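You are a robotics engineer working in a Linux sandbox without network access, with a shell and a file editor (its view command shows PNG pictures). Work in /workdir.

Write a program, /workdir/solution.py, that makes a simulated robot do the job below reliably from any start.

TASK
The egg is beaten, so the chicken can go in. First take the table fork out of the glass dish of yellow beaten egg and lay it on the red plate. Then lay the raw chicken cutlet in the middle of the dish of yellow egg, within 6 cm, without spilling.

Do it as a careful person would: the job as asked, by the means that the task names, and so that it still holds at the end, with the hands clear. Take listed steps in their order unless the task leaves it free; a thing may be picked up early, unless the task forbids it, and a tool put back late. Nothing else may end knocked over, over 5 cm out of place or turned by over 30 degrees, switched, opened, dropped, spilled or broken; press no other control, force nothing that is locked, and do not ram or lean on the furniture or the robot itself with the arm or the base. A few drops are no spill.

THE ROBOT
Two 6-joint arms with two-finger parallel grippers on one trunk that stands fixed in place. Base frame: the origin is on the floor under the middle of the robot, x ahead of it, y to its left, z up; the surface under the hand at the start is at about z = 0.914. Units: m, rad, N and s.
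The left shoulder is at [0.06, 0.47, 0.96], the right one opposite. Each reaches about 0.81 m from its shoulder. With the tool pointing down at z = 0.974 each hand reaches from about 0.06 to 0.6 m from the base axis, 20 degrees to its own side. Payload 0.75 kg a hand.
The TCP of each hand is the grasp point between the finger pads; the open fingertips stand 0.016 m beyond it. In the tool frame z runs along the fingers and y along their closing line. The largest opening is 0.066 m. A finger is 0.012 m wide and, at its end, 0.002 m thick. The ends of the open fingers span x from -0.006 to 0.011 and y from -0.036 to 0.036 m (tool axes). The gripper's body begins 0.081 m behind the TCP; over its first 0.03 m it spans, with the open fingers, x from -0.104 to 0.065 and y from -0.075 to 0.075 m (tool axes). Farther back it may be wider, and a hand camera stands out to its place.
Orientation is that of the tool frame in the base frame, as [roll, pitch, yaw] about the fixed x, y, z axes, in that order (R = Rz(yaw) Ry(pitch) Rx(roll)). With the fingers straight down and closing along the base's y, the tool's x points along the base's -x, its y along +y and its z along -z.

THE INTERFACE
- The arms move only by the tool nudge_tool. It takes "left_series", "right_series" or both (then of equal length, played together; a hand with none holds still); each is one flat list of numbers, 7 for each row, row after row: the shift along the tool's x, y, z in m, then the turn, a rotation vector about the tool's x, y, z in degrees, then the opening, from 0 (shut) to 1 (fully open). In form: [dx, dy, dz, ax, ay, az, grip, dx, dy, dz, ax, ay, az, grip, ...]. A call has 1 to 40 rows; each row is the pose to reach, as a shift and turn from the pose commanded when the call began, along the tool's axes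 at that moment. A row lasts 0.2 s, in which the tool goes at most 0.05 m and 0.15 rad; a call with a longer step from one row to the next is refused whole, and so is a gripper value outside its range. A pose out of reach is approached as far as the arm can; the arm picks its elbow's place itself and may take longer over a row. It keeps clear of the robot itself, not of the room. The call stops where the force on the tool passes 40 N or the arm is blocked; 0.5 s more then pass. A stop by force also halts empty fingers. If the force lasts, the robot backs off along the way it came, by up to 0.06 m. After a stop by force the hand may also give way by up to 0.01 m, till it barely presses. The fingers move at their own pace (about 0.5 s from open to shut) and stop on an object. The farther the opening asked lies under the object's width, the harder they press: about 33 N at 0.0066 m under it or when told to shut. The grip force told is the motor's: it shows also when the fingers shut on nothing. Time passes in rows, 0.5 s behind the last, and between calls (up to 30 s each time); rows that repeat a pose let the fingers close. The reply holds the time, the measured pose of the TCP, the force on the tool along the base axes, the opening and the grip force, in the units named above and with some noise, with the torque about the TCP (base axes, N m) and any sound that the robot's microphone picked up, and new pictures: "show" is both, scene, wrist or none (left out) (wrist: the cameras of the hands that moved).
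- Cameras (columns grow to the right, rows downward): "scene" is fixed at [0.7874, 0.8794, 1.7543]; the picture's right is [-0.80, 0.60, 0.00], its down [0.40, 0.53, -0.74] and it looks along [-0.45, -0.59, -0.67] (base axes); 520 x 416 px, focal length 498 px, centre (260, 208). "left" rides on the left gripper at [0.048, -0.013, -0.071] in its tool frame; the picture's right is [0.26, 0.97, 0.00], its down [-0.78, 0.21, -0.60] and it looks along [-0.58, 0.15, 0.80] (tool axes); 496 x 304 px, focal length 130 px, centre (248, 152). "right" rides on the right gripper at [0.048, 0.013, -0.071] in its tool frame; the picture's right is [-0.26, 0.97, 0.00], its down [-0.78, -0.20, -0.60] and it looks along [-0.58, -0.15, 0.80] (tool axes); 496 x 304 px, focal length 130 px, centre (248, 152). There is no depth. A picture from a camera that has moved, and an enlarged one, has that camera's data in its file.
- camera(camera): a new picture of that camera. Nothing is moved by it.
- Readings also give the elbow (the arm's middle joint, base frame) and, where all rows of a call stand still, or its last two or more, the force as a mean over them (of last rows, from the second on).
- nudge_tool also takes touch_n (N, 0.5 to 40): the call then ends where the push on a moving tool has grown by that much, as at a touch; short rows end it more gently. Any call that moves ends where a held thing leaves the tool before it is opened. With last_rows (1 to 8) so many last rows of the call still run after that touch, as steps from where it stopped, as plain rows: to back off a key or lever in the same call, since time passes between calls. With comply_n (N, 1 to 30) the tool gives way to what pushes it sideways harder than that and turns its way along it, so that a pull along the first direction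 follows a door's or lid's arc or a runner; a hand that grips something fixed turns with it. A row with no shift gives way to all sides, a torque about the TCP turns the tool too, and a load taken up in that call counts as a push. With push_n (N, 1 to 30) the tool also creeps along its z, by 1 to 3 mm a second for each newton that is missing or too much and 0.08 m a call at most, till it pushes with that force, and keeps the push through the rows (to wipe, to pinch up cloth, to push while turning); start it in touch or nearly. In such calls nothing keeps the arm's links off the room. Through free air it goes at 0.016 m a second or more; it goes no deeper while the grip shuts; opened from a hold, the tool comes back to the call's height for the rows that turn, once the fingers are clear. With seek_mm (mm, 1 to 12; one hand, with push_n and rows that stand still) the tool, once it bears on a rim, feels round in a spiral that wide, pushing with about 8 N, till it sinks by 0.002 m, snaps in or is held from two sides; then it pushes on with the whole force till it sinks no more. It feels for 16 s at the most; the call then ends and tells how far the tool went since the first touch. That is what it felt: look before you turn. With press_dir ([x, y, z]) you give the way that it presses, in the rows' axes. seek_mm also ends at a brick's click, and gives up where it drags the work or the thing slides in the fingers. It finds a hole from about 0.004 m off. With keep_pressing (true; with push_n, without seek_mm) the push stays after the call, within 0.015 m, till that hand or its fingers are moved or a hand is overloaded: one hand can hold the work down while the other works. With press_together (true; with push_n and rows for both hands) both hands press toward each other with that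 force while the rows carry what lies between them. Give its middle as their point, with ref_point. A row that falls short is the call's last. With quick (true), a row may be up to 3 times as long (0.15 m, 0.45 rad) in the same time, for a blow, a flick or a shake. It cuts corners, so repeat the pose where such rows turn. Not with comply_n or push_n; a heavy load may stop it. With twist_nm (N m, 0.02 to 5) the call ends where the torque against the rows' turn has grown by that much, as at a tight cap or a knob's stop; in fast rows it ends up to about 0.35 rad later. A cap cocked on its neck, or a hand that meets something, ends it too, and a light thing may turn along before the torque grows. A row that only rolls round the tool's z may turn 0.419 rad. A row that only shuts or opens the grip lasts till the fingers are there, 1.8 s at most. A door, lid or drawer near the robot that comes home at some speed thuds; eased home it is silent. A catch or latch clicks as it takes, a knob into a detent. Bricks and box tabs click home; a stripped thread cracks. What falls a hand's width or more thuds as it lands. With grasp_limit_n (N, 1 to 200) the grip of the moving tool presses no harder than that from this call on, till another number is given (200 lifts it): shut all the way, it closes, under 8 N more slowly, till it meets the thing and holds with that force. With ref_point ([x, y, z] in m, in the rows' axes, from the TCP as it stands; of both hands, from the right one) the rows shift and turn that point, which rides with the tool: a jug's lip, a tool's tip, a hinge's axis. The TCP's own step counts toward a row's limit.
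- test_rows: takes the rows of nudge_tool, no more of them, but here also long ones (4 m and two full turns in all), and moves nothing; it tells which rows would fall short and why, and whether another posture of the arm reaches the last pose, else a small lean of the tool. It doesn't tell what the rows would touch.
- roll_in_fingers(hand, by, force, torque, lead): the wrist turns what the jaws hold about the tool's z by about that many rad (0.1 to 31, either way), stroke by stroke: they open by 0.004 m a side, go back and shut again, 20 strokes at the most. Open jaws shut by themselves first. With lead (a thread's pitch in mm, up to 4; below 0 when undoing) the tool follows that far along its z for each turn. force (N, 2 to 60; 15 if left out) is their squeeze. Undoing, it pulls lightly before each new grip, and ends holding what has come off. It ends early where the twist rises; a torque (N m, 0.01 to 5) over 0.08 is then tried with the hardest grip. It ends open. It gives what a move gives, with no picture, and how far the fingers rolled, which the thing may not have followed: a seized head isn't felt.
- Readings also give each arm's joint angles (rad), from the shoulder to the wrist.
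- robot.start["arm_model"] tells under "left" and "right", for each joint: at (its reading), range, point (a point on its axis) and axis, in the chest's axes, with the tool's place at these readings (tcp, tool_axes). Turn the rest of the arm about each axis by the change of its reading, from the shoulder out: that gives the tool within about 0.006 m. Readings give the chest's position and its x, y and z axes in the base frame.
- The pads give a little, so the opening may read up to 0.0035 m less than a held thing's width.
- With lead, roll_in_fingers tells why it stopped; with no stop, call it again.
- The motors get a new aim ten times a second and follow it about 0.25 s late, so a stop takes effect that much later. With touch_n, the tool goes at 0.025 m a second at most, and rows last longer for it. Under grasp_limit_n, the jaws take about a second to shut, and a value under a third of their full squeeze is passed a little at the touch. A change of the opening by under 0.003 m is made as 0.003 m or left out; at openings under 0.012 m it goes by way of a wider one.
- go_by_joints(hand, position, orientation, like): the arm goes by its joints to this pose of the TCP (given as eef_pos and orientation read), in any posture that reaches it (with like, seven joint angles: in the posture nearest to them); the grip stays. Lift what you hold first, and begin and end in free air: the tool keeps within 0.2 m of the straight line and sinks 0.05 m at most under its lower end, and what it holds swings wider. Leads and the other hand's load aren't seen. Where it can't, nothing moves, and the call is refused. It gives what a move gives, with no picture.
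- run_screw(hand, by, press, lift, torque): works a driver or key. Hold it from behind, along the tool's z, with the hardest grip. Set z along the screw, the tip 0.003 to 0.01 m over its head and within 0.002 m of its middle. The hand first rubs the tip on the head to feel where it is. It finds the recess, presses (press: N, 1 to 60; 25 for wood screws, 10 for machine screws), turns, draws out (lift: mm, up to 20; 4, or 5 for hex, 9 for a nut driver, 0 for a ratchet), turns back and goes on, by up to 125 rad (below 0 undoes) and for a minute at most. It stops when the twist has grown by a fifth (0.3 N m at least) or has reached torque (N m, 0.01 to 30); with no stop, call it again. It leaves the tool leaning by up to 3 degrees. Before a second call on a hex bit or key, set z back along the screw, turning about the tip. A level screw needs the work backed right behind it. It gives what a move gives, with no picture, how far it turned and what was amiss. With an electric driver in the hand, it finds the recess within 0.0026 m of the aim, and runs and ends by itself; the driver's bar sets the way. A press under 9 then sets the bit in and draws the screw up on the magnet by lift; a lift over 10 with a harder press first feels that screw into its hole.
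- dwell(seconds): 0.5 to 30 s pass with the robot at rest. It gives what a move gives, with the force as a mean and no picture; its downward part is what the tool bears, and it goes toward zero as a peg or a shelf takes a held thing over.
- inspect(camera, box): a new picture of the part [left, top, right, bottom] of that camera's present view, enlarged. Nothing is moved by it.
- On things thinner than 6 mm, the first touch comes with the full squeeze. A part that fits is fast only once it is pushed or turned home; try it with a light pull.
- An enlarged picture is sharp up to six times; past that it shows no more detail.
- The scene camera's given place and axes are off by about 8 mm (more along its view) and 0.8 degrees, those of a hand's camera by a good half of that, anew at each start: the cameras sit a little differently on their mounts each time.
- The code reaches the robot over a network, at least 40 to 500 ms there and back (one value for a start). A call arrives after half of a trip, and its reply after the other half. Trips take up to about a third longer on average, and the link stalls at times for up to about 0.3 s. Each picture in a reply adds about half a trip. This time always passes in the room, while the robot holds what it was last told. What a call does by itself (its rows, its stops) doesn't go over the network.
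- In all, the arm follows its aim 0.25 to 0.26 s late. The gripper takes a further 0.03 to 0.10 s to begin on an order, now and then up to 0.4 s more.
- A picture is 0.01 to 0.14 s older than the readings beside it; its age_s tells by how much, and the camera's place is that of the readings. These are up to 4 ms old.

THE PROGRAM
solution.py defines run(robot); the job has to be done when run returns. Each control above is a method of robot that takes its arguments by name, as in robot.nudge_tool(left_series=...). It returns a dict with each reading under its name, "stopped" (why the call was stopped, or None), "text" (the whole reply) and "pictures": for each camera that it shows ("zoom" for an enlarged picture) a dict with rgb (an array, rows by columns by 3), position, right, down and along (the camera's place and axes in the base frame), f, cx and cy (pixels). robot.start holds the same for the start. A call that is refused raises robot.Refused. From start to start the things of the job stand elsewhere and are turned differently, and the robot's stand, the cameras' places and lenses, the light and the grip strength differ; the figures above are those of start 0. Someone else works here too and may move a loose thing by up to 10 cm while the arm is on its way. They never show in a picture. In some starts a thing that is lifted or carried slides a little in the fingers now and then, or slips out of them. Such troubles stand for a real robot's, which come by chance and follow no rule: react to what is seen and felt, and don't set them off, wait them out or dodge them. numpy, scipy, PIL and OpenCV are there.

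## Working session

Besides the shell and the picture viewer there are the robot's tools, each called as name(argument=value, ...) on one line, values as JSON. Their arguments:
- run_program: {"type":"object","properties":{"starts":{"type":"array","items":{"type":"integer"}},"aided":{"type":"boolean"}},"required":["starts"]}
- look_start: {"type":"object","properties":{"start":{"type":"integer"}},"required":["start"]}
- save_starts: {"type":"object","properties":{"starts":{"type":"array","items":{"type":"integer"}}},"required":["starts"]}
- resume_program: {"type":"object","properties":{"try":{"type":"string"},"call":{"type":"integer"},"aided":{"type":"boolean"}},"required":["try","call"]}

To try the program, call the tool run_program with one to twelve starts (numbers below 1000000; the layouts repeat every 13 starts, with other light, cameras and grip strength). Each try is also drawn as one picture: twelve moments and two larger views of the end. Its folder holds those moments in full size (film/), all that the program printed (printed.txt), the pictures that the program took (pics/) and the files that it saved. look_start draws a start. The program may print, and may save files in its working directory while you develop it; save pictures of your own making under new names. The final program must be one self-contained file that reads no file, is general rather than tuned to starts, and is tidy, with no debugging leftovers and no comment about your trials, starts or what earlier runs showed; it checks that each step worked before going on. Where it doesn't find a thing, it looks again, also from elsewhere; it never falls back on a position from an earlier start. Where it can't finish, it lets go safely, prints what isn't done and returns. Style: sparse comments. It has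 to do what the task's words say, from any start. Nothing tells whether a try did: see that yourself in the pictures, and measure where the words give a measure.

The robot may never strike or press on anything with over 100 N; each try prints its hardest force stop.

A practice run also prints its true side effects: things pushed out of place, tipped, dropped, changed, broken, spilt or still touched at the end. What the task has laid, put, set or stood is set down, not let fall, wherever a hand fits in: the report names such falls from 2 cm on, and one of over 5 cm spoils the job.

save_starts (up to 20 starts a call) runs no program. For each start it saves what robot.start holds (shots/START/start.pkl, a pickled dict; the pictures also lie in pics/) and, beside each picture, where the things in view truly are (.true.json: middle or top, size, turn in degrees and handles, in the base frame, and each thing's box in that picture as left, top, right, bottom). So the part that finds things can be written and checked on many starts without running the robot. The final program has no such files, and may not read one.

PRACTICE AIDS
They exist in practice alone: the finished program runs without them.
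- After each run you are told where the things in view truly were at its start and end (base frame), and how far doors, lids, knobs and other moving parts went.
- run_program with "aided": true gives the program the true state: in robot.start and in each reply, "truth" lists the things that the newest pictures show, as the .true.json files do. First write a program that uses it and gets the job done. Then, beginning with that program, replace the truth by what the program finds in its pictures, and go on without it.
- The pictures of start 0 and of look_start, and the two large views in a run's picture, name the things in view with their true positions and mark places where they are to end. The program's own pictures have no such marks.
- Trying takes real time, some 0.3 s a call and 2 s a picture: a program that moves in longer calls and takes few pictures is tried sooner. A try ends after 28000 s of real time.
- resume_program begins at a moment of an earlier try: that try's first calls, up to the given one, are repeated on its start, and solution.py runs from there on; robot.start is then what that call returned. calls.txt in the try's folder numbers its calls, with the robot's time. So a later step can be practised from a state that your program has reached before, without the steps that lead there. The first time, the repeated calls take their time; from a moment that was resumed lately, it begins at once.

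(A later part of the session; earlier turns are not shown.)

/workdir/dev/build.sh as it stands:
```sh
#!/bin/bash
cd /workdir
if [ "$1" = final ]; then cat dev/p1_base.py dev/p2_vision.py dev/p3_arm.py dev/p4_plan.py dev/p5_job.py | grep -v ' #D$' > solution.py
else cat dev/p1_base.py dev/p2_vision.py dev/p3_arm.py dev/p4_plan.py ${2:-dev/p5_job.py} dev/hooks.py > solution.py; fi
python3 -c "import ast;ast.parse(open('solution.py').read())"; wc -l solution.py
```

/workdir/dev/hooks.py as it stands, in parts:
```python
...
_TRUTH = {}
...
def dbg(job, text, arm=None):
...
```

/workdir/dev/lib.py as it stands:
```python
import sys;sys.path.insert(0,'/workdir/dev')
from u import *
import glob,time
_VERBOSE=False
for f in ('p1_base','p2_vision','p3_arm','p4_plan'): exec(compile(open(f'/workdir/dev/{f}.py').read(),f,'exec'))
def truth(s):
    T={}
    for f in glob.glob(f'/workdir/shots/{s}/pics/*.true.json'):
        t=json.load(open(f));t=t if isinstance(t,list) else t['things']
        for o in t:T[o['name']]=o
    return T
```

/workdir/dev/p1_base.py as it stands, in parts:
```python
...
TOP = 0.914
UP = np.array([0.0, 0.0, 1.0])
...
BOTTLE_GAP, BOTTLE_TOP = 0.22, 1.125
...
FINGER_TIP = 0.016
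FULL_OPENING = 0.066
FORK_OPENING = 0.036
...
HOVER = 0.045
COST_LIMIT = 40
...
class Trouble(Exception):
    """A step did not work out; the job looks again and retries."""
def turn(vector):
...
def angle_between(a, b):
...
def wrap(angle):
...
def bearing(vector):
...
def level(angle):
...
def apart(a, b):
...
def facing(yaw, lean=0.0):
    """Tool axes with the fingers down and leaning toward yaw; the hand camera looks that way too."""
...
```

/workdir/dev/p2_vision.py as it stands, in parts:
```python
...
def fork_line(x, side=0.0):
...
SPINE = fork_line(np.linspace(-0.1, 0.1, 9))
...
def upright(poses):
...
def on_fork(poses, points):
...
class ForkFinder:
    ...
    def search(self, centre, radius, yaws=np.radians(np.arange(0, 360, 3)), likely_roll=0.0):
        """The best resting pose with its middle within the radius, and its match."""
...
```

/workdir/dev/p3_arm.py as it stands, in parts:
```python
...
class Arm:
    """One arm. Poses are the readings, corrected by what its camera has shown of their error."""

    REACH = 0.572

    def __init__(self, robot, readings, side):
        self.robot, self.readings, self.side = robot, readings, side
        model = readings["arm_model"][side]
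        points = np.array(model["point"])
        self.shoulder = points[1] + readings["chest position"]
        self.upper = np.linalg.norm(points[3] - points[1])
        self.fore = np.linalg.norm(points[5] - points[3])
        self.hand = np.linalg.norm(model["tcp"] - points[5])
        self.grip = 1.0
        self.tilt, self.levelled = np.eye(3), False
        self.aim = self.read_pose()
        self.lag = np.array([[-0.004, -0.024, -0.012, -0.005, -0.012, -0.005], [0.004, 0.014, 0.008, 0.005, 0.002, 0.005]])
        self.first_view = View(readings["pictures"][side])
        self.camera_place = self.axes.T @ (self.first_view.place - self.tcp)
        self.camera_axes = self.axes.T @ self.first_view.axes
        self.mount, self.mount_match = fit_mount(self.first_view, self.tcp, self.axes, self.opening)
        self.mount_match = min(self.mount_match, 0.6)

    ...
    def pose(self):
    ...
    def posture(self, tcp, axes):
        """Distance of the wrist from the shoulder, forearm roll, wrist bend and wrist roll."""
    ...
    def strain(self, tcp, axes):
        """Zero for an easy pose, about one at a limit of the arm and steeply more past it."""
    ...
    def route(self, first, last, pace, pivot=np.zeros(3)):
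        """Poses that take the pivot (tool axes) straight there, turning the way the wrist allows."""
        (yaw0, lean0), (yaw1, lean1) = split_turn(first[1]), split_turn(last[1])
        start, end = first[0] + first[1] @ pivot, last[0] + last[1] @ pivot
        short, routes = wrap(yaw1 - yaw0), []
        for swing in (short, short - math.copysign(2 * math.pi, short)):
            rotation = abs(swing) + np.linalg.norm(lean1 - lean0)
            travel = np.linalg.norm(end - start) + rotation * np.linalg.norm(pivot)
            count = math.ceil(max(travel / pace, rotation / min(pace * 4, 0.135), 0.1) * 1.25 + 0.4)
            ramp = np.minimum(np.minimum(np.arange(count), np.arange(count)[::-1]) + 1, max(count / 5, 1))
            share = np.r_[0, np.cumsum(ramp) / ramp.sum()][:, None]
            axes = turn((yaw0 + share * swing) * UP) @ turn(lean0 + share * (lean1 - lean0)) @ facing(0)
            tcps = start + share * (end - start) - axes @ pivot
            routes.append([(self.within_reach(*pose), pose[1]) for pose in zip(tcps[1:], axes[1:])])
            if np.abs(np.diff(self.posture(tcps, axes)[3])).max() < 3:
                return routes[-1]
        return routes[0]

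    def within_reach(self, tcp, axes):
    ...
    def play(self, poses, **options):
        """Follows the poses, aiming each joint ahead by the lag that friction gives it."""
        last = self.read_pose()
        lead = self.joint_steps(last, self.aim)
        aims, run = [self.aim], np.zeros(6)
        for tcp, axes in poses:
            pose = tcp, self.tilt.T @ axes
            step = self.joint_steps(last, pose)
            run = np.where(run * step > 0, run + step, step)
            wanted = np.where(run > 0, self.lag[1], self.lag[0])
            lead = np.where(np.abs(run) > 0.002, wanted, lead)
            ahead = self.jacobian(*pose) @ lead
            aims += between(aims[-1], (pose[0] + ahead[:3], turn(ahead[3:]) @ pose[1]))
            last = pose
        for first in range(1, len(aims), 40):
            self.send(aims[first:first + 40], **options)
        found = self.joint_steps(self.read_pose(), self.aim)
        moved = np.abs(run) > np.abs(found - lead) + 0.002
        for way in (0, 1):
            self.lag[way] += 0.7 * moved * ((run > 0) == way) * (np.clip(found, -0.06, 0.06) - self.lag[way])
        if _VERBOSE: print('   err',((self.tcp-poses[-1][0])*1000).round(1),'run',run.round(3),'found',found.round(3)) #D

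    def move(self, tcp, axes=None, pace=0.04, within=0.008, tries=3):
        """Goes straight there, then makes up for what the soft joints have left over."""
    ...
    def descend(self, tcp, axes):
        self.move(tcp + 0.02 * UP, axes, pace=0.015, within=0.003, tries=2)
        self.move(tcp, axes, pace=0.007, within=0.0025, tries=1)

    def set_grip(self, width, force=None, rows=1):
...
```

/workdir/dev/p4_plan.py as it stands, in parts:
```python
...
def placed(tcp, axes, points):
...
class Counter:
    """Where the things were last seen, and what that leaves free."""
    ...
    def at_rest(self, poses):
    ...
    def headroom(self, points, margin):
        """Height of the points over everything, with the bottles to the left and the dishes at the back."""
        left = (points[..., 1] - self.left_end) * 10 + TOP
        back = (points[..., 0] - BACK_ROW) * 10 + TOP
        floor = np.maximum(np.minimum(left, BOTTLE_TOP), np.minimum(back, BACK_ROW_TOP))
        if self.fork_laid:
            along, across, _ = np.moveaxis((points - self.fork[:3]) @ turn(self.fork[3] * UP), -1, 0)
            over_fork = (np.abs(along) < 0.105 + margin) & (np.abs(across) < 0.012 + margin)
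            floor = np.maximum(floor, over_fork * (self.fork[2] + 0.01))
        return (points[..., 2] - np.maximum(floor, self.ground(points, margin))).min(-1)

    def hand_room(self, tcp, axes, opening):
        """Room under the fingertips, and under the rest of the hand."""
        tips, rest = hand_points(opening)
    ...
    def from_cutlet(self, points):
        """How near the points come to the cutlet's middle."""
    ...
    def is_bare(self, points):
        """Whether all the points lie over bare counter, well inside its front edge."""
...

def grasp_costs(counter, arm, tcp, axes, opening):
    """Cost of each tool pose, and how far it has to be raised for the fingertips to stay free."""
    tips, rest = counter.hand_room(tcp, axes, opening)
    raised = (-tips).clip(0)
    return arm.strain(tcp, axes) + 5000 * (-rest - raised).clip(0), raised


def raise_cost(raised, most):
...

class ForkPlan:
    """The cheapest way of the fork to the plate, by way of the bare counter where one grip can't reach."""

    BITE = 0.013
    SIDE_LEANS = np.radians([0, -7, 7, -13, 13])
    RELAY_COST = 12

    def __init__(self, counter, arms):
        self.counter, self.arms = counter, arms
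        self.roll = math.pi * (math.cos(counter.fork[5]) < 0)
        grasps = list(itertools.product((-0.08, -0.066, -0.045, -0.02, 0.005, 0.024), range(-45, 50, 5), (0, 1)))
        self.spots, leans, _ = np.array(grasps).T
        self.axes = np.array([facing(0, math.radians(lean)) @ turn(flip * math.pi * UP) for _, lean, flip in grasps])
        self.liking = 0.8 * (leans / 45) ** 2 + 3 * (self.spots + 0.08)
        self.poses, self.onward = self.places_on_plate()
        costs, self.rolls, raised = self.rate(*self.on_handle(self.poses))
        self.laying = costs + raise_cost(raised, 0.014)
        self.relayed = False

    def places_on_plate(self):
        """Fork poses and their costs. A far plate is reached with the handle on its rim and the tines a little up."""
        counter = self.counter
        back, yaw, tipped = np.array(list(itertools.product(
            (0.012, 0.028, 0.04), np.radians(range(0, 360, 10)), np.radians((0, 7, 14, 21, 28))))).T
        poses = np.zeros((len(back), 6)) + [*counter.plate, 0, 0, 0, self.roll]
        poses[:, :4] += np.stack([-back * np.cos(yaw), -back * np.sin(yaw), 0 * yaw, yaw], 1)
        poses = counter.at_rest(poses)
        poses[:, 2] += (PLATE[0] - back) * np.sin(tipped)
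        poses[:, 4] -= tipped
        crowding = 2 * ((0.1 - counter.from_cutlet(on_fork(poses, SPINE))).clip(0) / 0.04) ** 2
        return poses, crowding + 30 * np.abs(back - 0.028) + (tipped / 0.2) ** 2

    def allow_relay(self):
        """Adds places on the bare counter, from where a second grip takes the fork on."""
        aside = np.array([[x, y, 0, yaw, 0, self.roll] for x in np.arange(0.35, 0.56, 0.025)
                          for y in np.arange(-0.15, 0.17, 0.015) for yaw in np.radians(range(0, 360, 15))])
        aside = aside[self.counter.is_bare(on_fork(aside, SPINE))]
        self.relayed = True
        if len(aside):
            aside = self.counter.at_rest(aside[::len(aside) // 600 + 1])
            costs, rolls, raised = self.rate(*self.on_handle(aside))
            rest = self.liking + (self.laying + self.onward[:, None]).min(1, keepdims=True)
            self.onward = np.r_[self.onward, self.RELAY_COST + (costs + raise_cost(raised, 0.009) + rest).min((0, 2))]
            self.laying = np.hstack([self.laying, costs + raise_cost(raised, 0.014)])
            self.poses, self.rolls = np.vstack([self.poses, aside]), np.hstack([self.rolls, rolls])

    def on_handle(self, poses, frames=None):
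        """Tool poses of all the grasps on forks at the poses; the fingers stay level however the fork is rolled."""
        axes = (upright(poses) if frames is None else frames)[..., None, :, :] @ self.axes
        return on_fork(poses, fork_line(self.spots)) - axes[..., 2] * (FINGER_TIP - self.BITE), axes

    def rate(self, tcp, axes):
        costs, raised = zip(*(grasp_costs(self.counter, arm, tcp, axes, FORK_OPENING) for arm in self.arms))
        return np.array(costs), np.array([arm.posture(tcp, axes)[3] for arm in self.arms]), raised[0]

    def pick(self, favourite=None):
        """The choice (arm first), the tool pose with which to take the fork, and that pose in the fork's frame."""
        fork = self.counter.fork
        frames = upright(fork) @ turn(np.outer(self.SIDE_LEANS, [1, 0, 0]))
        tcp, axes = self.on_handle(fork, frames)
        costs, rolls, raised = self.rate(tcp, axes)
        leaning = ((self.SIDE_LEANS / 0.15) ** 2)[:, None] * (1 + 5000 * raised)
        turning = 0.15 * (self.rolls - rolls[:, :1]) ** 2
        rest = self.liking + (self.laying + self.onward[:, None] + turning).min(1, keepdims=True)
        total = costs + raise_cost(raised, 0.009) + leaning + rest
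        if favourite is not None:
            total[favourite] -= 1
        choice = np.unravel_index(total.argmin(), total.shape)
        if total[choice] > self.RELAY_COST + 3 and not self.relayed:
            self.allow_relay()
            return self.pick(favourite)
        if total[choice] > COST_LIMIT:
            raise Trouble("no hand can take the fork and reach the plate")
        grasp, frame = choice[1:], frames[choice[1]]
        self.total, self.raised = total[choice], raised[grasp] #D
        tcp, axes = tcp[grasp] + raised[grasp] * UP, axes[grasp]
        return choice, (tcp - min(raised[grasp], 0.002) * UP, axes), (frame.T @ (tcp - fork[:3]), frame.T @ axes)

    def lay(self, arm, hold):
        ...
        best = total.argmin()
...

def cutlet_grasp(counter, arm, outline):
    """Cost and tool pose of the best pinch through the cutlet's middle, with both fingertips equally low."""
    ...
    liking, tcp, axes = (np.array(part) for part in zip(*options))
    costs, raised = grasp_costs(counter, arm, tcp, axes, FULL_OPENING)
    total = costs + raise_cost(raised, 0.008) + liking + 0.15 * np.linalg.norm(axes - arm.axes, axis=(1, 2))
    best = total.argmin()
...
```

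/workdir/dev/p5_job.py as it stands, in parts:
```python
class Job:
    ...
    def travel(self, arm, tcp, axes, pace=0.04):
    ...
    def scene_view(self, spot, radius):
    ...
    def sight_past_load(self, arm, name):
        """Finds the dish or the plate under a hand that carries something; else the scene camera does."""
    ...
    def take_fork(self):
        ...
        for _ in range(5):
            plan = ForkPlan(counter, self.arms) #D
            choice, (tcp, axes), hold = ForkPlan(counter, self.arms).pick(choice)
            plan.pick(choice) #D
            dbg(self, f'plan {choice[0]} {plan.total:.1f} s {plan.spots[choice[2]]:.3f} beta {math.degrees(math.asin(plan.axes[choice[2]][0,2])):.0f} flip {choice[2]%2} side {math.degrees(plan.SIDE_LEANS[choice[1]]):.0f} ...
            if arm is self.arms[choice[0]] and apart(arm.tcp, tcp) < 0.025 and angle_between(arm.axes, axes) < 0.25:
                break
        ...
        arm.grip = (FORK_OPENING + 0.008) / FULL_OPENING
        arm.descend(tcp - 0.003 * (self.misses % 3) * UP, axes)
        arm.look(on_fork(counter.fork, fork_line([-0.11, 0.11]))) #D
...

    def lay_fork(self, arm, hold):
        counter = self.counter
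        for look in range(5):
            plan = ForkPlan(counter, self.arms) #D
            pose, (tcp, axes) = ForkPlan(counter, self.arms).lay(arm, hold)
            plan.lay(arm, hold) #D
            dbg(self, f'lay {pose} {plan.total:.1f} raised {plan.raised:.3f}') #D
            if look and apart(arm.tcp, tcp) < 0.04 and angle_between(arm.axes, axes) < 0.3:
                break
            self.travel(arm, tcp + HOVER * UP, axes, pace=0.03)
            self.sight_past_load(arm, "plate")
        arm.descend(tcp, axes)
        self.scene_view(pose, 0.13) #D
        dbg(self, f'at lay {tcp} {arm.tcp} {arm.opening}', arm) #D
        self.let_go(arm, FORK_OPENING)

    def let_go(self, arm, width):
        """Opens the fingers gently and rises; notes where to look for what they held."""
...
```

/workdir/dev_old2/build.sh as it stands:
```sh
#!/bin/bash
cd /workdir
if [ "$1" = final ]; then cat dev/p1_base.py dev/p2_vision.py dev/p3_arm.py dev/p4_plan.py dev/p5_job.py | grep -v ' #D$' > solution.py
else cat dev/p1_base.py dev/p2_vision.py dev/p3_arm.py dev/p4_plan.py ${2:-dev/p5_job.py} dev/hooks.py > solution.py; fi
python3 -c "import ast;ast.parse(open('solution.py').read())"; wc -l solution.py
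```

View /workdir/view/a.png

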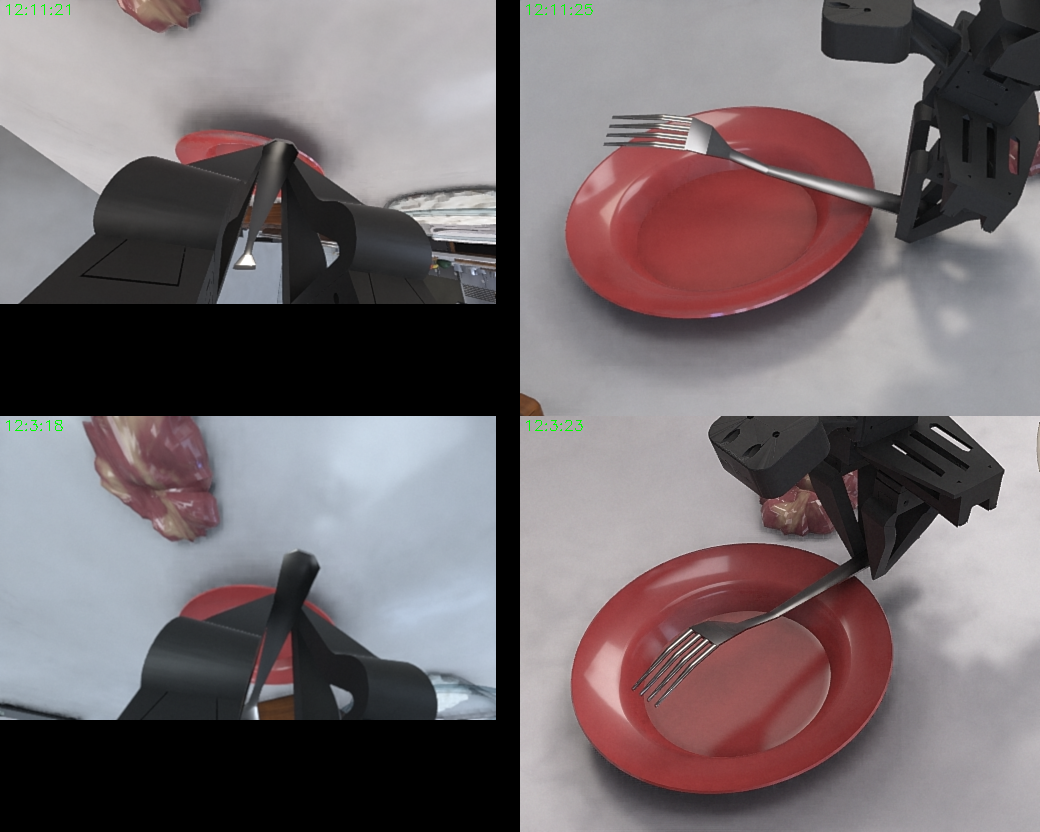

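```bash
cd /workdir && cat > /tmp/e.py <<'E'
def run(robot):
    def show(tag,d):
        p=robot.inspect(camera='scene',box=[40,140,240,300]);t=_TRUTH['fork']
        print(tag,d['time_s'],d['left_opening'],d['left_grasp_force'],t['centre'],t['tilt'],d['stopped'])
    for f in (10,6,4,3,2,1.5,1,1):
        show(f,robot.nudge_tool(left_series=[0,0,0,0,0,0,0]*6,grasp_limit_n=f,show='none'))
E
dev/build.sh dev /tmp/e.py
```

```text
929 solution.py
```

resume_program(try="012_start11", call=22, aided=true)

```text
start 11: the program ran to its end; ended at 70 s after 16 calls; force stops 0; side effects: fork is still touched; picture: runs/013_start11/film.png
truly, at the start (base frame, m): table fork middle [0.495, 0.185, 0.963], turned -173.0 degrees; red side plate middle [0.503, -0.162, 0.928], turned 11.0 degrees; chicken cutlet middle [0.357, -0.05, 0.921]; egg pie dish middle [0.406, 0.217, 0.94], turned -139.0 degrees; nozzle cap middle [0.336, 0.552, 1.096], turned -80.0 degrees; oil squeeze bottle middle [0.336, 0.552, 1.0], turned -80.0 degrees; vinegar squeeze bottle middle [0.395, 0.56, 0.972], turned -80.0 degrees; cayenne jar lid middle [0.559, 0.516, 1.014], turned -38.0 degrees; lid middle [0.354, 0.626, 1.109], turned -90.0 degrees; cayenne pepper jar middle [0.559, 0.516, 0.966], turned -38.0 degrees
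truly, at the end (base frame, m): table fork middle [0.493, -0.128, 0.962], turned -60.0 degrees; red side plate middle [0.503, -0.162, 0.928], turned 11.0 degrees; chicken cutlet middle [0.357, -0.05, 0.921]; egg pie dish middle [0.406, 0.217, 0.94], turned -139.0 degrees; cornstarch pie dish middle [0.781, 0.006, 0.936], turned -90.0 degrees
truly, parts that move: utensil unit top drawer slides from 0 (shut) to 460 (open) mm: 0 at the start, 0 to 0 on the way, 0 at the end
10 54.8 0.0118 10.3 [0.49, -0.119, 1.007] 23 None
6 56.9 0.0118 7.3 [0.493, -0.126, 0.985] 10 None
4 58.9 0.0118 2.8 [0.493, -0.128, 0.962] 11 None
3 61.0 0.0118 2.7 [0.493, -0.128, 0.962] 11 None
2 63.0 0.0118 3.1 [0.493, -0.128, 0.962] 11 None
1.5 65.1 0.0118 2.6 [0.493, -0.128, 0.962] 11 None
1 67.2 0.0118 2.8 [0.493, -0.128, 0.962] 11 None
1 69.2 0.0118 2.9 [0.493, -0.128, 0.962] 11 None
```

```bash
cd /workdir/dev && python3 - <<'E'
s=open('p4_plan.py').read()
a=s.index('class ForkPlan:');b=s.index('def cutlet_grasp')
s=s[:a]+'''class ForkPlan:
    """The cheapest way of the fork to the plate, by way of the bare counter where one grip can't reach.

    A hold is the tool's pose in the fork's frame. Held near its end, the fork may arrive with the tines tipped up,
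    for they sink once the grip is light; that lets the hand lean toward a far plate.
    """

    BITE = 0.013
    RELAY_COST = 12

    def __init__(self, counter, arms):
        self.counter, self.arms = counter, arms
        self.roll = math.pi * (math.cos(counter.fork[5]) < 0)
        spots, leans, flips = np.array(list(itertools.product(
            (-0.08, -0.066, -0.045, -0.02, 0.005, 0.024), np.radians(range(-45, 50, 5)), (0, math.pi)))).T
        axes = np.array([facing(0, lean) @ turn(flip * UP) for lean, flip in zip(leans, flips)])
        self.holds = fork_line(spots) * [1, 1, math.cos(self.roll)] - axes[..., 2] * (FINGER_TIP - self.BITE), axes
        self.liking = 1.3 * leans ** 2 + 3 * (spots + 0.08)
        back, yaw, self.tips = np.array(list(itertools.product(
            (0.012, 0.028, 0.04), np.radians(range(0, 360, 10)), np.radians((0, 12, 24, 36, 48))))).T
        self.poses = counter.at_rest([[*(counter.plate - b * level(y)[:2]), 0, y, 0, self.roll] for b, y in zip(back, yaw)])
        crowding = 2 * ((0.1 - counter.from_cutlet(on_fork(self.poses, SPINE))).clip(0) / 0.04) ** 2
        self.onward = crowding + 60 * np.abs(back - 0.028) + 5 * self.tips ** 2
        self.laying, self.rolls, _ = self.rate(self.poses, self.tips, self.holds, 0.016)
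        self.relayed = False

    def allow_relay(self):
        """Adds places on the bare counter, from where a second grip takes the fork on."""
        aside = np.array([[x, y, 0, yaw, 0, self.roll] for x in np.arange(0.35, 0.56, 0.025)
                          for y in np.arange(-0.15, 0.17, 0.015) for yaw in np.radians(range(0, 360, 15))])
        aside = aside[self.counter.is_bare(on_fork(aside, SPINE))]
        self.relayed = True
        if len(aside):
            aside = self.counter.at_rest(aside[::len(aside) // 600 + 1])
            tips = np.zeros(len(aside))
            costs, rolls, _ = self.rate(aside, tips, self.holds, 0.009)
            rest = self.liking + (self.laying + self.onward[:, None]).min(1, keepdims=True)
            self.onward = np.r_[self.onward, self.RELAY_COST + (costs + rest).min((0, 2))]
            self.poses, self.tips = np.vstack([self.poses, aside]), np.r_[self.tips, tips]
            self.laying, self.rolls = np.hstack([self.laying, costs]), np.hstack([self.rolls, rolls])

    def rate(self, poses, tips, holds, most_raised):
        """Costs and wrist rolls by arm, fork pose and hold, and the tool poses, raised to keep the fingertips free."""
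        frames = upright(poses)
        tcp = placed(poses[:, :3], frames, holds[0])
        axes = (frames @ turn(np.outer(tips, [0, -1, 0])))[:, None] @ holds[1]
        costs, raised = grasp_costs(self.counter, tcp, axes, FORK_OPENING, most_raised)
        costs = costs + 1000 * np.outer(tips, holds[0][:, 0] > -0.06)
        rolls = np.array([arm.posture(tcp, axes)[3] for arm in self.arms])
        return costs + [arm.strain(tcp, axes) for arm in self.arms], rolls, (tcp + raised[..., None] * UP, axes)

    def pick(self, favourite=None):
        """The choice (arm first), the tool pose with which to take the fork, and the hold that it gives."""
        fork = self.counter.fork
        costs, rolls, (tcp, axes) = self.rate(fork[None], np.zeros(1), self.holds, 0.009)
        turning = 0.15 * (self.rolls - rolls) ** 2
        total = costs[:, 0] + self.liking + (self.laying + self.onward[:, None] + turning).min(1)
        if favourite is not None:
            total[favourite] -= 1
        choice = np.unravel_index(total.argmin(), total.shape)
        if total[choice] > self.RELAY_COST + 3 and not self.relayed:
            self.allow_relay()
            return self.pick(favourite)
        if total[choice] > COST_LIMIT:
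            raise Trouble("no hand can take the fork and reach the plate")
        self.total = total[choice] #D
        tcp, axes, frame = tcp[0, choice[1]], axes[0, choice[1]], upright(fork)
        return choice, (tcp, axes), (frame.T @ (tcp - fork[:3]), frame.T @ axes)

    def lay(self, arm, hold):
        """The tool pose for laying the fork down."""
        costs, rolls, (tcp, axes) = self.rate(self.poses, self.tips, [part[None] for part in hold], 0.016)
        turning = 0.15 * (rolls - arm.posture(*arm.pose)[3]) ** 2
        total = (costs + turning)[self.arms.index(arm), :, 0] + self.onward
        best = total.argmin()
        if total[best] > self.RELAY_COST + 6 and not self.relayed:
            self.allow_relay()
            return self.lay(arm, hold)
        self.total, self.best = total[best], best #D
        return tcp[best, 0] + 0.005 * UP, axes[best, 0]


'''+s[b:]
a=s.index('def grasp_costs');b=s.index('class ForkPlan')
s=s[:a]+'''def grasp_costs(counter, tcp, axes, opening, most_raised):
    """What each tool pose costs for lack of room, and how far it has to be raised for the fingertips to stay free."""
    tips, rest = counter.hand_room(tcp, axes, opening)
    raised = (-tips).clip(0)
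    return 2 * (raised / most_raised) ** 2 + 5000 * ((raised - most_raised).clip(0) + (-rest - raised).clip(0)), raised


'''+s[b:]
s=s.replace('''    costs, raised = grasp_costs(counter, arm, tcp, axes, FULL_OPENING)
    total = costs + raise_cost(raised, 0.008) + liking + 0.15''','''    costs, raised = grasp_costs(counter, tcp, axes, FULL_OPENING, 0.008)
    total = costs + arm.strain(tcp, axes) + liking + 0.15''')
s=s.replace('''    costs, raised = grasp_costs(counter, arm, tcp, axes, FULL_OPENING)
    best = (costs + raise_cost(raised, 0.01) + liking).argmin()''','''    costs, raised = grasp_costs(counter, tcp, axes, FULL_OPENING, 0.01)
    best = (costs + arm.strain(tcp, axes) + liking).argmin()''')
s=s.replace('''            floor = np.maximum(floor, over_fork * (self.fork[2] + 0.01))
''','''            floor = np.maximum(floor, over_fork * (self.fork[2] + 0.01))
        elif self.cutlet is not None:
            over_cutlet = np.linalg.norm(points[..., :2] - self.cutlet, axis=-1) < 0.04 + margin
            floor = np.maximum(floor, over_cutlet * (TOP + 0.02))
''')
open('p4_plan.py','w').write(s)

s=open('p3_arm.py').read()
s=s.replace('''        self.lag = np.array([[-0.004, -0.024, -0.012, -0.005, -0.012, -0.005], [0.004, 0.014, 0.008, 0.005, 0.002, 0.005]])
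''','''        self.sag = np.array([0, -0.005, -0.002, 0, -0.002, 0])
''')
s=s.replace('''    REACH = 0.572
''','''    REACH = 0.572
    FRICTION = np.array([0.0025, 0.018, 0.009, 0.004, 0.005, 0.004])
''')
s=s.replace('''            wanted = np.where(run > 0, self.lag[1], self.lag[0])
            lead = np.where(np.abs(run) > 0.002, wanted, lead)
''','''            lead = np.where(np.abs(run) > 0.002, self.sag + np.sign(run) * self.FRICTION, lead)
''')
s=s.replace('''        moved = np.abs(run) > np.abs(found - lead) + 0.002
        for way in (0, 1):
            self.lag[way] += 0.7 * moved * ((run > 0) == way) * (np.clip(found, -0.06, 0.06) - self.lag[way])
''','''        if np.abs(step).max() < 0.05:
            self.sag += 0.7 * (np.abs(run) > 0.002) * np.clip(found - lead, -0.01, 0.01)
            self.sag = np.clip(self.sag, -self.FRICTION - 0.006, self.FRICTION + 0.006)
''')
s=s.replace('''aiming each joint ahead by the lag that friction gives it."""''','''aiming each joint ahead by what friction and sag take away."""''')
s=s.replace('''        self.move(tcp + 0.02 * UP, axes, pace=0.015, within=0.003, tries=2)
        self.move(tcp, axes, pace=0.007, within=0.0025, tries=1)
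''','''        """Lines up over the pose while sinking, so that the joints keep their direction, then goes down on it."""
        for height in (0.028, 0.025, 0.022, 0.02):
            above = self.within_reach(tcp + height * UP, axes)
            self.play(self.route(self.pose, (above, axes), 0.012))
            if apart(self.tcp, above) < 0.0025 and angle_between(self.axes, axes) < 0.04:
                break
        self.play(self.route(self.pose, (self.within_reach(tcp, axes), axes), 0.007))
''')
s=s.replace('''            rotation = abs(swing) + np.linalg.norm(lean1 - lean0)
''','''            rotation = abs(swing) + np.linalg.norm(lean1 - lean0)
            waist = abs(wrap(bearing(end - self.shoulder) - bearing(start - self.shoulder)))
''').replace("max(travel / pace, rotation / min(pace * 4, 0.135), 0.1)","max(travel / pace, rotation / min(pace * 4, 0.135), waist / 0.07, 0.1)")
open('p3_arm.py','w').write(s)

s=open('p5_job.py').read()
a=s.index('            plan = ForkPlan(counter, self.arms) #D\n            choice');b=s.index('            if arm is self.arms[choice[0]]')
s=s[:a]+'''            plan = ForkPlan(counter, self.arms)
            choice, (tcp, axes), hold = plan.pick(choice)
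            dbg(self, f'plan {choice[0]} {plan.total:.1f} hold {hold[0]} beta {math.degrees(math.asin(hold[1][0,2])):.0f} flip {choice[1]%2}') #D
'''+s[b:]
a=s.index('    def lay_fork');b=s.index('    def let_go')
s=s[:a]+'''    def lay_fork(self, arm, hold):
        for look in range(5):
            plan = ForkPlan(self.counter, self.arms)
            tcp, axes = plan.lay(arm, hold)
            dbg(self, f'lay {plan.poses[plan.best]} tip {math.degrees(plan.tips[plan.best]):.0f} {plan.total:.1f}') #D
            if look and apart(arm.tcp, tcp) < 0.04 and angle_between(arm.axes, axes) < 0.3:
                break
            self.travel(arm, tcp + HOVER * UP, axes, pace=0.03)
            self.sight_past_load(arm, "plate")
        arm.descend(tcp, axes)
        for force in (6, 3):
            arm.set_grip(0, force, rows=6)
        self.scene_view(plan.poses[plan.best], 0.13) #D
        dbg(self, f'at lay {tcp} {arm.tcp} {arm.opening}', arm) #D
        self.let_go(arm, FORK_OPENING)

'''+s[b:]
s=s.replace("arm.descend(tcp - 0.003 * (self.misses % 3) * UP, axes)","arm.descend(tcp - (0.002 + 0.003 * (self.misses % 3)) * UP, axes)")
open('p5_job.py','w').write(s)
E
sed -i 's/BITE = 0.013/BITE = 0.012/' p4_plan.py
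cat > /tmp/t.py <<'E'
exec(open('/workdir/dev/lib.py').read())
def plan(c,arms):
    out='';tot=None
    for leg in range(3):
        t0=time.time();P=ForkPlan(c,arms);ch,(tcp,ax),hold=P.pick();a=arms[ch[0]];t=P.total;tot=tot or t
        a.readings[a.side+'_eef_pos']=tcp;a.readings[a.side+'_orientation']=Rotation.from_matrix(ax).as_euler('xyz')
        t2,a2=P.lay(a,hold);pose=P.poses[P.best]
        out+=f" | {a.side[0]} {t:.1f} s {hold[0][0]:.3f} z {hold[0][2]*1000:.0f} b {math.degrees(math.asin(hold[1][0,2])):.0f} f{ch[1]%2} st {a.strain(tcp,ax):.1f} roll {a.posture(tcp,ax)[3]:.1f} -> {pose[:2].round(2)} yaw {math.degrees(pose[3])%360:.0f} off {apart(pose,c.plate):.3f} tip {math.degrees(P.tips[P.best]):.0f} lean {math.degrees(math.acos(-a2[2,2])):.0f} st {a.strain(t2,a2):.1f} cut {c.from_cutlet(on_fork(pose,SPINE)):.2f} {time.time()-t0:.1f}s"
        c.fork=pose
        if apart(pose,c.plate)<.05: break
    return tot,out
def setup(s):
    st=pickle.load(open(f'/workdir/shots/{s}/start.pkl','rb'));T=truth(s)
    arms=[Arm(None,dict(st),k) for k in('left','right')]
    c=Counter();c.dish=np.array(T['egg pie dish']['centre'][:2]);c.plate=np.array(T['red side plate']['centre'][:2]);c.cutlet=np.array(T['chicken cutlet']['centre'][:2]);c.left_end=c.dish[1]+BOTTLE_GAP
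    f=T['table fork'];c.fork=c.at_rest([*f['centre'],math.radians(f['yaw']),0,0])[0]
    return c,arms
if __name__=='__main__':
  for s in (0,1,2,3,4,5,6,7,9,10,11,12):
    print(s,plan(*setup(s))[1])
E
export OMP_NUM_THREADS=1 OPENBLAS_NUM_THREADS=1; python3 /tmp/t.py
```

```text
0  | l 4.0 s -0.081 z -1 b 10 f1 st 0.5 roll -0.3 -> [ 0.49 -0.14] yaw 280 off 0.028 tip 36 lean 44 st 1.0 cut 0.11 1.0s
1  | l 0.4 s -0.081 z -1 b 20 f0 st 0.0 roll 1.6 -> [0.49 0.03] yaw 290 off 0.028 tip 0 lean 18 st 0.1 cut 0.14 0.7s
2  | l 1.5 s -0.081 z -1 b 20 f1 st 0.1 roll 0.0 -> [0.49 0.  ] yaw 280 off 0.028 tip 12 lean 30 st 0.1 cut 0.12 0.8s
3  | l 1.0 s -0.080 z -1 b 5 f0 st 0.0 roll 0.6 -> [ 0.5  -0.03] yaw 300 off 0.028 tip 12 lean 15 st 0.8 cut 0.11 0.7s
4  | l 1.4 s -0.082 z -1 b 35 f0 st 0.0 roll -0.9 -> [ 0.51 -0.13] yaw 320 off 0.028 tip 12 lean 45 st 0.6 cut 0.10 0.8s
5  | l 4.6 s -0.079 z -1 b -10 f1 st 0.2 roll -0.5 -> [ 0.51 -0.05] yaw 290 off 0.028 tip 36 lean 24 st 1.2 cut 0.08 0.8s
6  | l 0.9 s -0.082 z -1 b 30 f0 st 0.0 roll 0.1 -> [ 0.47 -0.07] yaw 280 off 0.028 tip 12 lean 40 st 0.1 cut 0.10 0.8s
7  | l 0.8 s -0.081 z -1 b 15 f0 st 0.0 roll -1.6 -> [0.52 0.02] yaw 310 off 0.028 tip 12 lean 25 st 0.0 cut 0.11 1.0s
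9  | l 2.4 s -0.082 z -1 b 35 f0 st 0.0 roll -2.1 -> [ 0.49 -0.14] yaw 290 off 0.028 tip 12 lean 45 st 0.6 cut 0.10 0.8s
10  | l 2.8 s -0.081 z -1 b 15 f1 st 0.9 roll -0.9 -> [ 0.55 -0.05] yaw 290 off 0.028 tip 24 lean 37 st 0.5 cut 0.11 0.8s
11  | l 5.3 s -0.080 z -1 b -5 f0 st 0.5 roll 2.4 -> [ 0.49 -0.14] yaw 290 off 0.028 tip 48 lean 41 st 0.8 cut 0.10 0.8s
12  | l 0.9 s -0.081 z -1 b 20 f0 st 0.0 roll 1.9 -> [ 0.5  -0.04] yaw 290 off 0.028 tip 12 lean 30 st 0.3 cut 0.11 1.0s
```

```bash
cd /workdir/dev && sed -i 's/self.liking = 1.3 \* leans \*\* 2 + 3 \* (spots + 0.08)/self.liking = 1.3 * leans ** 2 + 3 * (spots + 0.08) + 0.2 * flips/' p4_plan.py && ./build.sh
cat > sum.py <<'E'
import sys,glob,re
for run in sorted(glob.glob(f'/workdir/runs/{int(sys.argv[1]):03d}_start*'),key=lambda r:int(r.split('start')[1])):
    if len(sys.argv)>2 and run.split('start')[1] not in sys.argv[2:]: continue
    print('==',run.split('/')[-1])
    for l in open(run+'/dbg.txt'):
        if re.search(r'\] (sight (dish|plate) True.*scene|survey|cutlet plan|lifted|find_cutlet)',l): continue
        print(l.rstrip()[:175])
E
```

```text
1229 solution.py
```

run_program(starts=[0,1,2,4,5,11], aided=true)

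```text
start 0: the program ran to its end; ended at 136 s after 60 calls; force stops 0; side effects: egg dish was pushed out of place; picture: runs/014_start0/film.png
truly, at the start (base frame, m): table fork middle [0.438, 0.202, 0.963], turned 165.0 degrees; red side plate middle [0.49, -0.17, 0.928], turned -107.0 degrees; chicken cutlet middle [0.357, -0.05, 0.921]; egg pie dish middle [0.367, 0.265, 0.94], turned -161.0 degrees; lid middle [0.354, 0.626, 1.109], turned -90.0 degrees; olive oil bottle middle [0.354, 0.626, 1.015], turned -90.0 degrees; nozzle cap middle [0.336, 0.552, 1.096], turned -80.0 degrees; nozzle cap middle [0.395, 0.56, 1.041], turned -80.0 degrees; oil squeeze bottle middle [0.336, 0.552, 1.0], turned -80.0 degrees; vinegar squeeze bottle middle [0.395, 0.56, 0.972], turned -80.0 degrees; cayenne jar lid middle [0.559, 0.516, 1.014], turned -38.0 degrees; cayenne pepper jar middle [0.559, 0.516, 0.966], turned -38.0 degrees
truly, at the end (base frame, m): table fork middle [0.481, -0.142, 0.935], turned -71.0 degrees; red side plate middle [0.49, -0.17, 0.928], turned -107.0 degrees; chicken cutlet middle [0.344, 0.157, 0.928]; egg pie dish middle [0.346, 0.153, 0.94], turned -153.0 degrees; nozzle cap middle [0.336, 0.552, 1.096], turned -80.0 degrees; lid middle [0.354, 0.626, 1.109], turned -90.0 degrees; oil squeeze bottle middle [0.336, 0.552, 1.0], turned -80.0 degrees; nozzle cap middle [0.395, 0.56, 1.041], turned -80.0 degrees; olive oil bottle middle [0.354, 0.626, 1.015], turned -90.0 degrees; vinegar squeeze bottle middle [0.395, 0.56, 0.972], turned -80.0 degrees; cayenne jar lid middle [0.559, 0.516, 1.014], turned -38.0 degrees; cayenne pepper jar middle [0.559, 0.516, 0.966], turned -38.0 degrees
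truly, parts that move: utensil unit top drawer slides from 0 (shut) to 460 (open) mm: 0 at the start, 0 to 0 on the way, 0 at the end

start 1: the program ran to its end; ended at 112 s after 54 calls; force stops 0; side effects: none; picture: runs/014_start1/film.png
truly, at the start (base frame, m): table fork middle [0.412, 0.394, 0.963], turned -92.0 degrees; red side plate middle [0.499, 0.004, 0.928], turned -2.0 degrees; chicken cutlet middle [0.357, 0.0, 0.921]; egg pie dish middle [0.366, 0.312, 0.94], turned -58.0 degrees; nozzle cap middle [0.336, 0.602, 1.096], turned -80.0 degrees; nozzle cap middle [0.395, 0.61, 1.041], turned -80.0 degrees; oil squeeze bottle middle [0.336, 0.602, 1.0], turned -80.0 degrees; vinegar squeeze bottle middle [0.395, 0.61, 0.972], turned -80.0 degrees; cayenne jar lid middle [0.559, 0.566, 1.014], turned -38.0 degrees; lid middle [0.354, 0.676, 1.109], turned -90.0 degrees; cayenne pepper jar middle [0.559, 0.566, 0.966], turned -38.0 degrees; olive oil bottle middle [0.354, 0.676, 1.015], turned -90.0 degrees
truly, at the end (base frame, m): table fork middle [0.484, 0.009, 0.95], turned -53.0 degrees; red side plate middle [0.498, 0.002, 0.928], turned -8.0 degrees; chicken cutlet middle [0.37, 0.308, 0.926]; egg pie dish middle [0.366, 0.312, 0.94], turned -58.0 degrees; nozzle cap middle [0.336, 0.602, 1.096], turned -80.0 degrees; lid middle [0.354, 0.676, 1.109], turned -90.0 degrees; oil squeeze bottle middle [0.336, 0.602, 1.0], turned -80.0 degrees; nozzle cap middle [0.395, 0.61, 1.041], turned -80.0 degrees; olive oil bottle middle [0.354, 0.676, 1.015], turned -90.0 degrees; vinegar squeeze bottle middle [0.395, 0.61, 0.972], turned -80.0 degrees; cayenne jar lid middle [0.559, 0.566, 1.014], turned -38.0 degrees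; cayenne pepper jar middle [0.559, 0.566, 0.966], turned -38.0 degrees

start 2: the program ran to its end; ended at 109 s after 54 calls; force stops 0; side effects: none; picture: runs/014_start2/film.png
truly, at the start (base frame, m): table fork middle [0.399, 0.265, 0.963], turned 146.0 degrees; red side plate middle [0.496, -0.026, 0.928], turned -143.0 degrees; chicken cutlet middle [0.357, 0.05, 0.921]; egg pie dish middle [0.353, 0.347, 0.94], turned -180.0 degrees; nozzle cap middle [0.336, 0.652, 1.096], turned -80.0 degrees; oil squeeze bottle middle [0.336, 0.652, 1.0], turned -80.0 degrees; nozzle cap middle [0.395, 0.66, 1.041], turned -80.0 degrees; vinegar squeeze bottle middle [0.395, 0.66, 0.972], turned -80.0 degrees; lid middle [0.354, 0.726, 1.109], turned -90.0 degrees
truly, at the end (base frame, m): table fork middle [0.486, 0.005, 0.948], turned -70.0 degrees; red side plate middle [0.496, -0.026, 0.928], turned -143.0 degrees; chicken cutlet middle [0.351, 0.331, 0.926]; egg pie dish middle [0.363, 0.351, 0.94], turned 180.0 degrees; nozzle cap middle [0.336, 0.652, 1.096], turned -80.0 degrees; oil squeeze bottle middle [0.336, 0.652, 1.0], turned -80.0 degrees; nozzle cap middle [0.395, 0.66, 1.041], turned -80.0 degrees; lid middle [0.354, 0.726, 1.109], turned -90.0 degrees; vinegar squeeze bottle middle [0.395, 0.66, 0.972], turned -80.0 degrees; olive oil bottle middle [0.354, 0.726, 1.015], turned -90.0 degrees

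start 4: the program ran to its end; ended at 164 s after 82 calls; force stops 0; side effects: none; picture: runs/014_start4/film.png
truly, at the start (base frame, m): table fork middle [0.303, 0.27, 0.963], turned -10.0 degrees; red side plate middle [0.53, -0.151, 0.928], turned 95.0 degrees; chicken cutlet middle [0.357, 0.0, 0.921]; egg pie dish middle [0.378, 0.213, 0.94], turned 23.0 degrees
truly, at the end (base frame, m): table fork middle [0.518, -0.13, 0.949], turned -61.0 degrees; red side plate middle [0.53, -0.151, 0.928], turned 95.0 degrees; chicken cutlet middle [0.384, 0.206, 0.926]; egg pie dish middle [0.378, 0.213, 0.94], turned 23.0 degrees; nozzle cap middle [0.336, 0.602, 1.096], turned -80.0 degrees; lid middle [0.354, 0.676, 1.109], turned -90.0 degrees; oil squeeze bottle middle [0.336, 0.602, 1.0], turned -80.0 degrees; nozzle cap middle [0.395, 0.61, 1.041], turned -80.0 degrees; olive oil bottle middle [0.354, 0.676, 1.015], turned -90.0 degrees; vinegar squeeze bottle middle [0.395, 0.61, 0.972], turned -80.0 degrees; cayenne jar lid middle [0.559, 0.566, 1.014], turned -38.0 degrees; cayenne pepper jar middle [0.559, 0.566, 0.966], turned -38.0 degrees
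truly, parts that move: utensil unit top drawer slides from 0 (shut) to 460 (open) mm: 0 at the start, 0 to 0 on the way, 0 at the end
Looking again: the fork is no longer where it was
Looking again: the fork is no longer where it was

start 5: the program ran to its end; ended at 109 s after 57 calls; force stops 0; side effects: none; picture: runs/014_start5/film.png
truly, at the start (base frame, m): table fork middle [0.524, 0.251, 0.963], turned 175.0 degrees; red side plate middle [0.523, -0.074, 0.928], turned -127.0 degrees; chicken cutlet middle [0.407, 0.0, 0.921]; egg pie dish middle [0.444, 0.301, 0.94], turned -151.0 degrees; lid middle [0.404, 0.676, 1.109], turned -90.0 degrees; olive oil bottle middle [0.404, 0.676, 1.015], turned -90.0 degrees; nozzle cap middle [0.386, 0.602, 1.096], turned -80.0 degrees; oil squeeze bottle middle [0.386, 0.602, 1.0], turned -80.0 degrees; nozzle cap middle [0.445, 0.61, 1.041], turned -80.0 degrees; vinegar squeeze bottle middle [0.445, 0.61, 0.972], turned -80.0 degrees; cayenne jar lid middle [0.61, 0.566, 1.014], turned -38.0 degrees; cayenne pepper jar middle [0.61, 0.566, 0.966], turned -38.0 degrees
truly, at the end (base frame, m): table fork middle [0.508, -0.045, 0.948], turned -77.0 degrees; red side plate middle [0.523, -0.074, 0.928], turned -127.0 degrees; chicken cutlet middle [0.446, 0.305, 0.926]; egg pie dish middle [0.444, 0.301, 0.94], turned -151.0 degrees; nozzle cap middle [0.386, 0.602, 1.096], turned -80.0 degrees; oil squeeze bottle middle [0.386, 0.602, 1.0], turned -80.0 degrees; lid middle [0.404, 0.676, 1.109], turned -90.0 degrees; nozzle cap middle [0.445, 0.61, 1.041], turned -80.0 degrees; olive oil bottle middle [0.404, 0.676, 1.015], turned -90.0 degrees; vinegar squeeze bottle middle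 [0.445, 0.61, 0.972], turned -80.0 degrees; cayenne jar lid middle [0.61, 0.566, 1.014], turned -38.0 degrees
truly, parts that move: utensil unit top drawer slides from 0 (shut) to 460 (open) mm: 0 at the start, 0 to 0 on the way, 0 at the end

start 11: the program ran to its end; ended at 110 s after 52 calls; force stops 0; side effects: table fork was let fall 3 cm into its place; picture: runs/014_start11/film.png
truly, at the start (base frame, m): table fork middle [0.495, 0.185, 0.963], turned -173.0 degrees; red side plate middle [0.503, -0.162, 0.928], turned 11.0 degrees; chicken cutlet middle [0.357, -0.05, 0.921]; egg pie dish middle [0.406, 0.217, 0.94], turned -139.0 degrees; nozzle cap middle [0.336, 0.552, 1.096], turned -80.0 degrees; oil squeeze bottle middle [0.336, 0.552, 1.0], turned -80.0 degrees; vinegar squeeze bottle middle [0.395, 0.56, 0.972], turned -80.0 degrees; cayenne jar lid middle [0.559, 0.516, 1.014], turned -38.0 degrees; lid middle [0.354, 0.626, 1.109], turned -90.0 degrees; cayenne pepper jar middle [0.559, 0.516, 0.966], turned -38.0 degrees
truly, at the end (base frame, m): table fork middle [0.488, -0.127, 0.947], turned -71.0 degrees; red side plate middle [0.503, -0.162, 0.928], turned 11.0 degrees; chicken cutlet middle [0.406, 0.218, 0.926]; egg pie dish middle [0.406, 0.217, 0.94], turned -139.0 degrees; nozzle cap middle [0.336, 0.552, 1.096], turned -80.0 degrees; lid middle [0.354, 0.626, 1.109], turned -90.0 degrees; oil squeeze bottle middle [0.336, 0.552, 1.0], turned -80.0 degrees; olive oil bottle middle [0.354, 0.626, 1.015], turned -90.0 degrees; vinegar squeeze bottle middle [0.395, 0.56, 0.972], turned -80.0 degrees; cayenne jar lid middle [0.559, 0.516, 1.014], turned -38.0 degrees; cayenne pepper jar middle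 [0.559, 0.516, 0.966], turned -38.0 degrees
truly, parts that move: utensil unit top drawer slides from 0 (shut) to 460 (open) mm: 0 at the start, 0 to 0 on the way, 0 at the end; dish cupboard left door turns from 0 (shut) to 105 (open) degrees: 0 at the start, 0 to 0 on the way, 0 at the end
```

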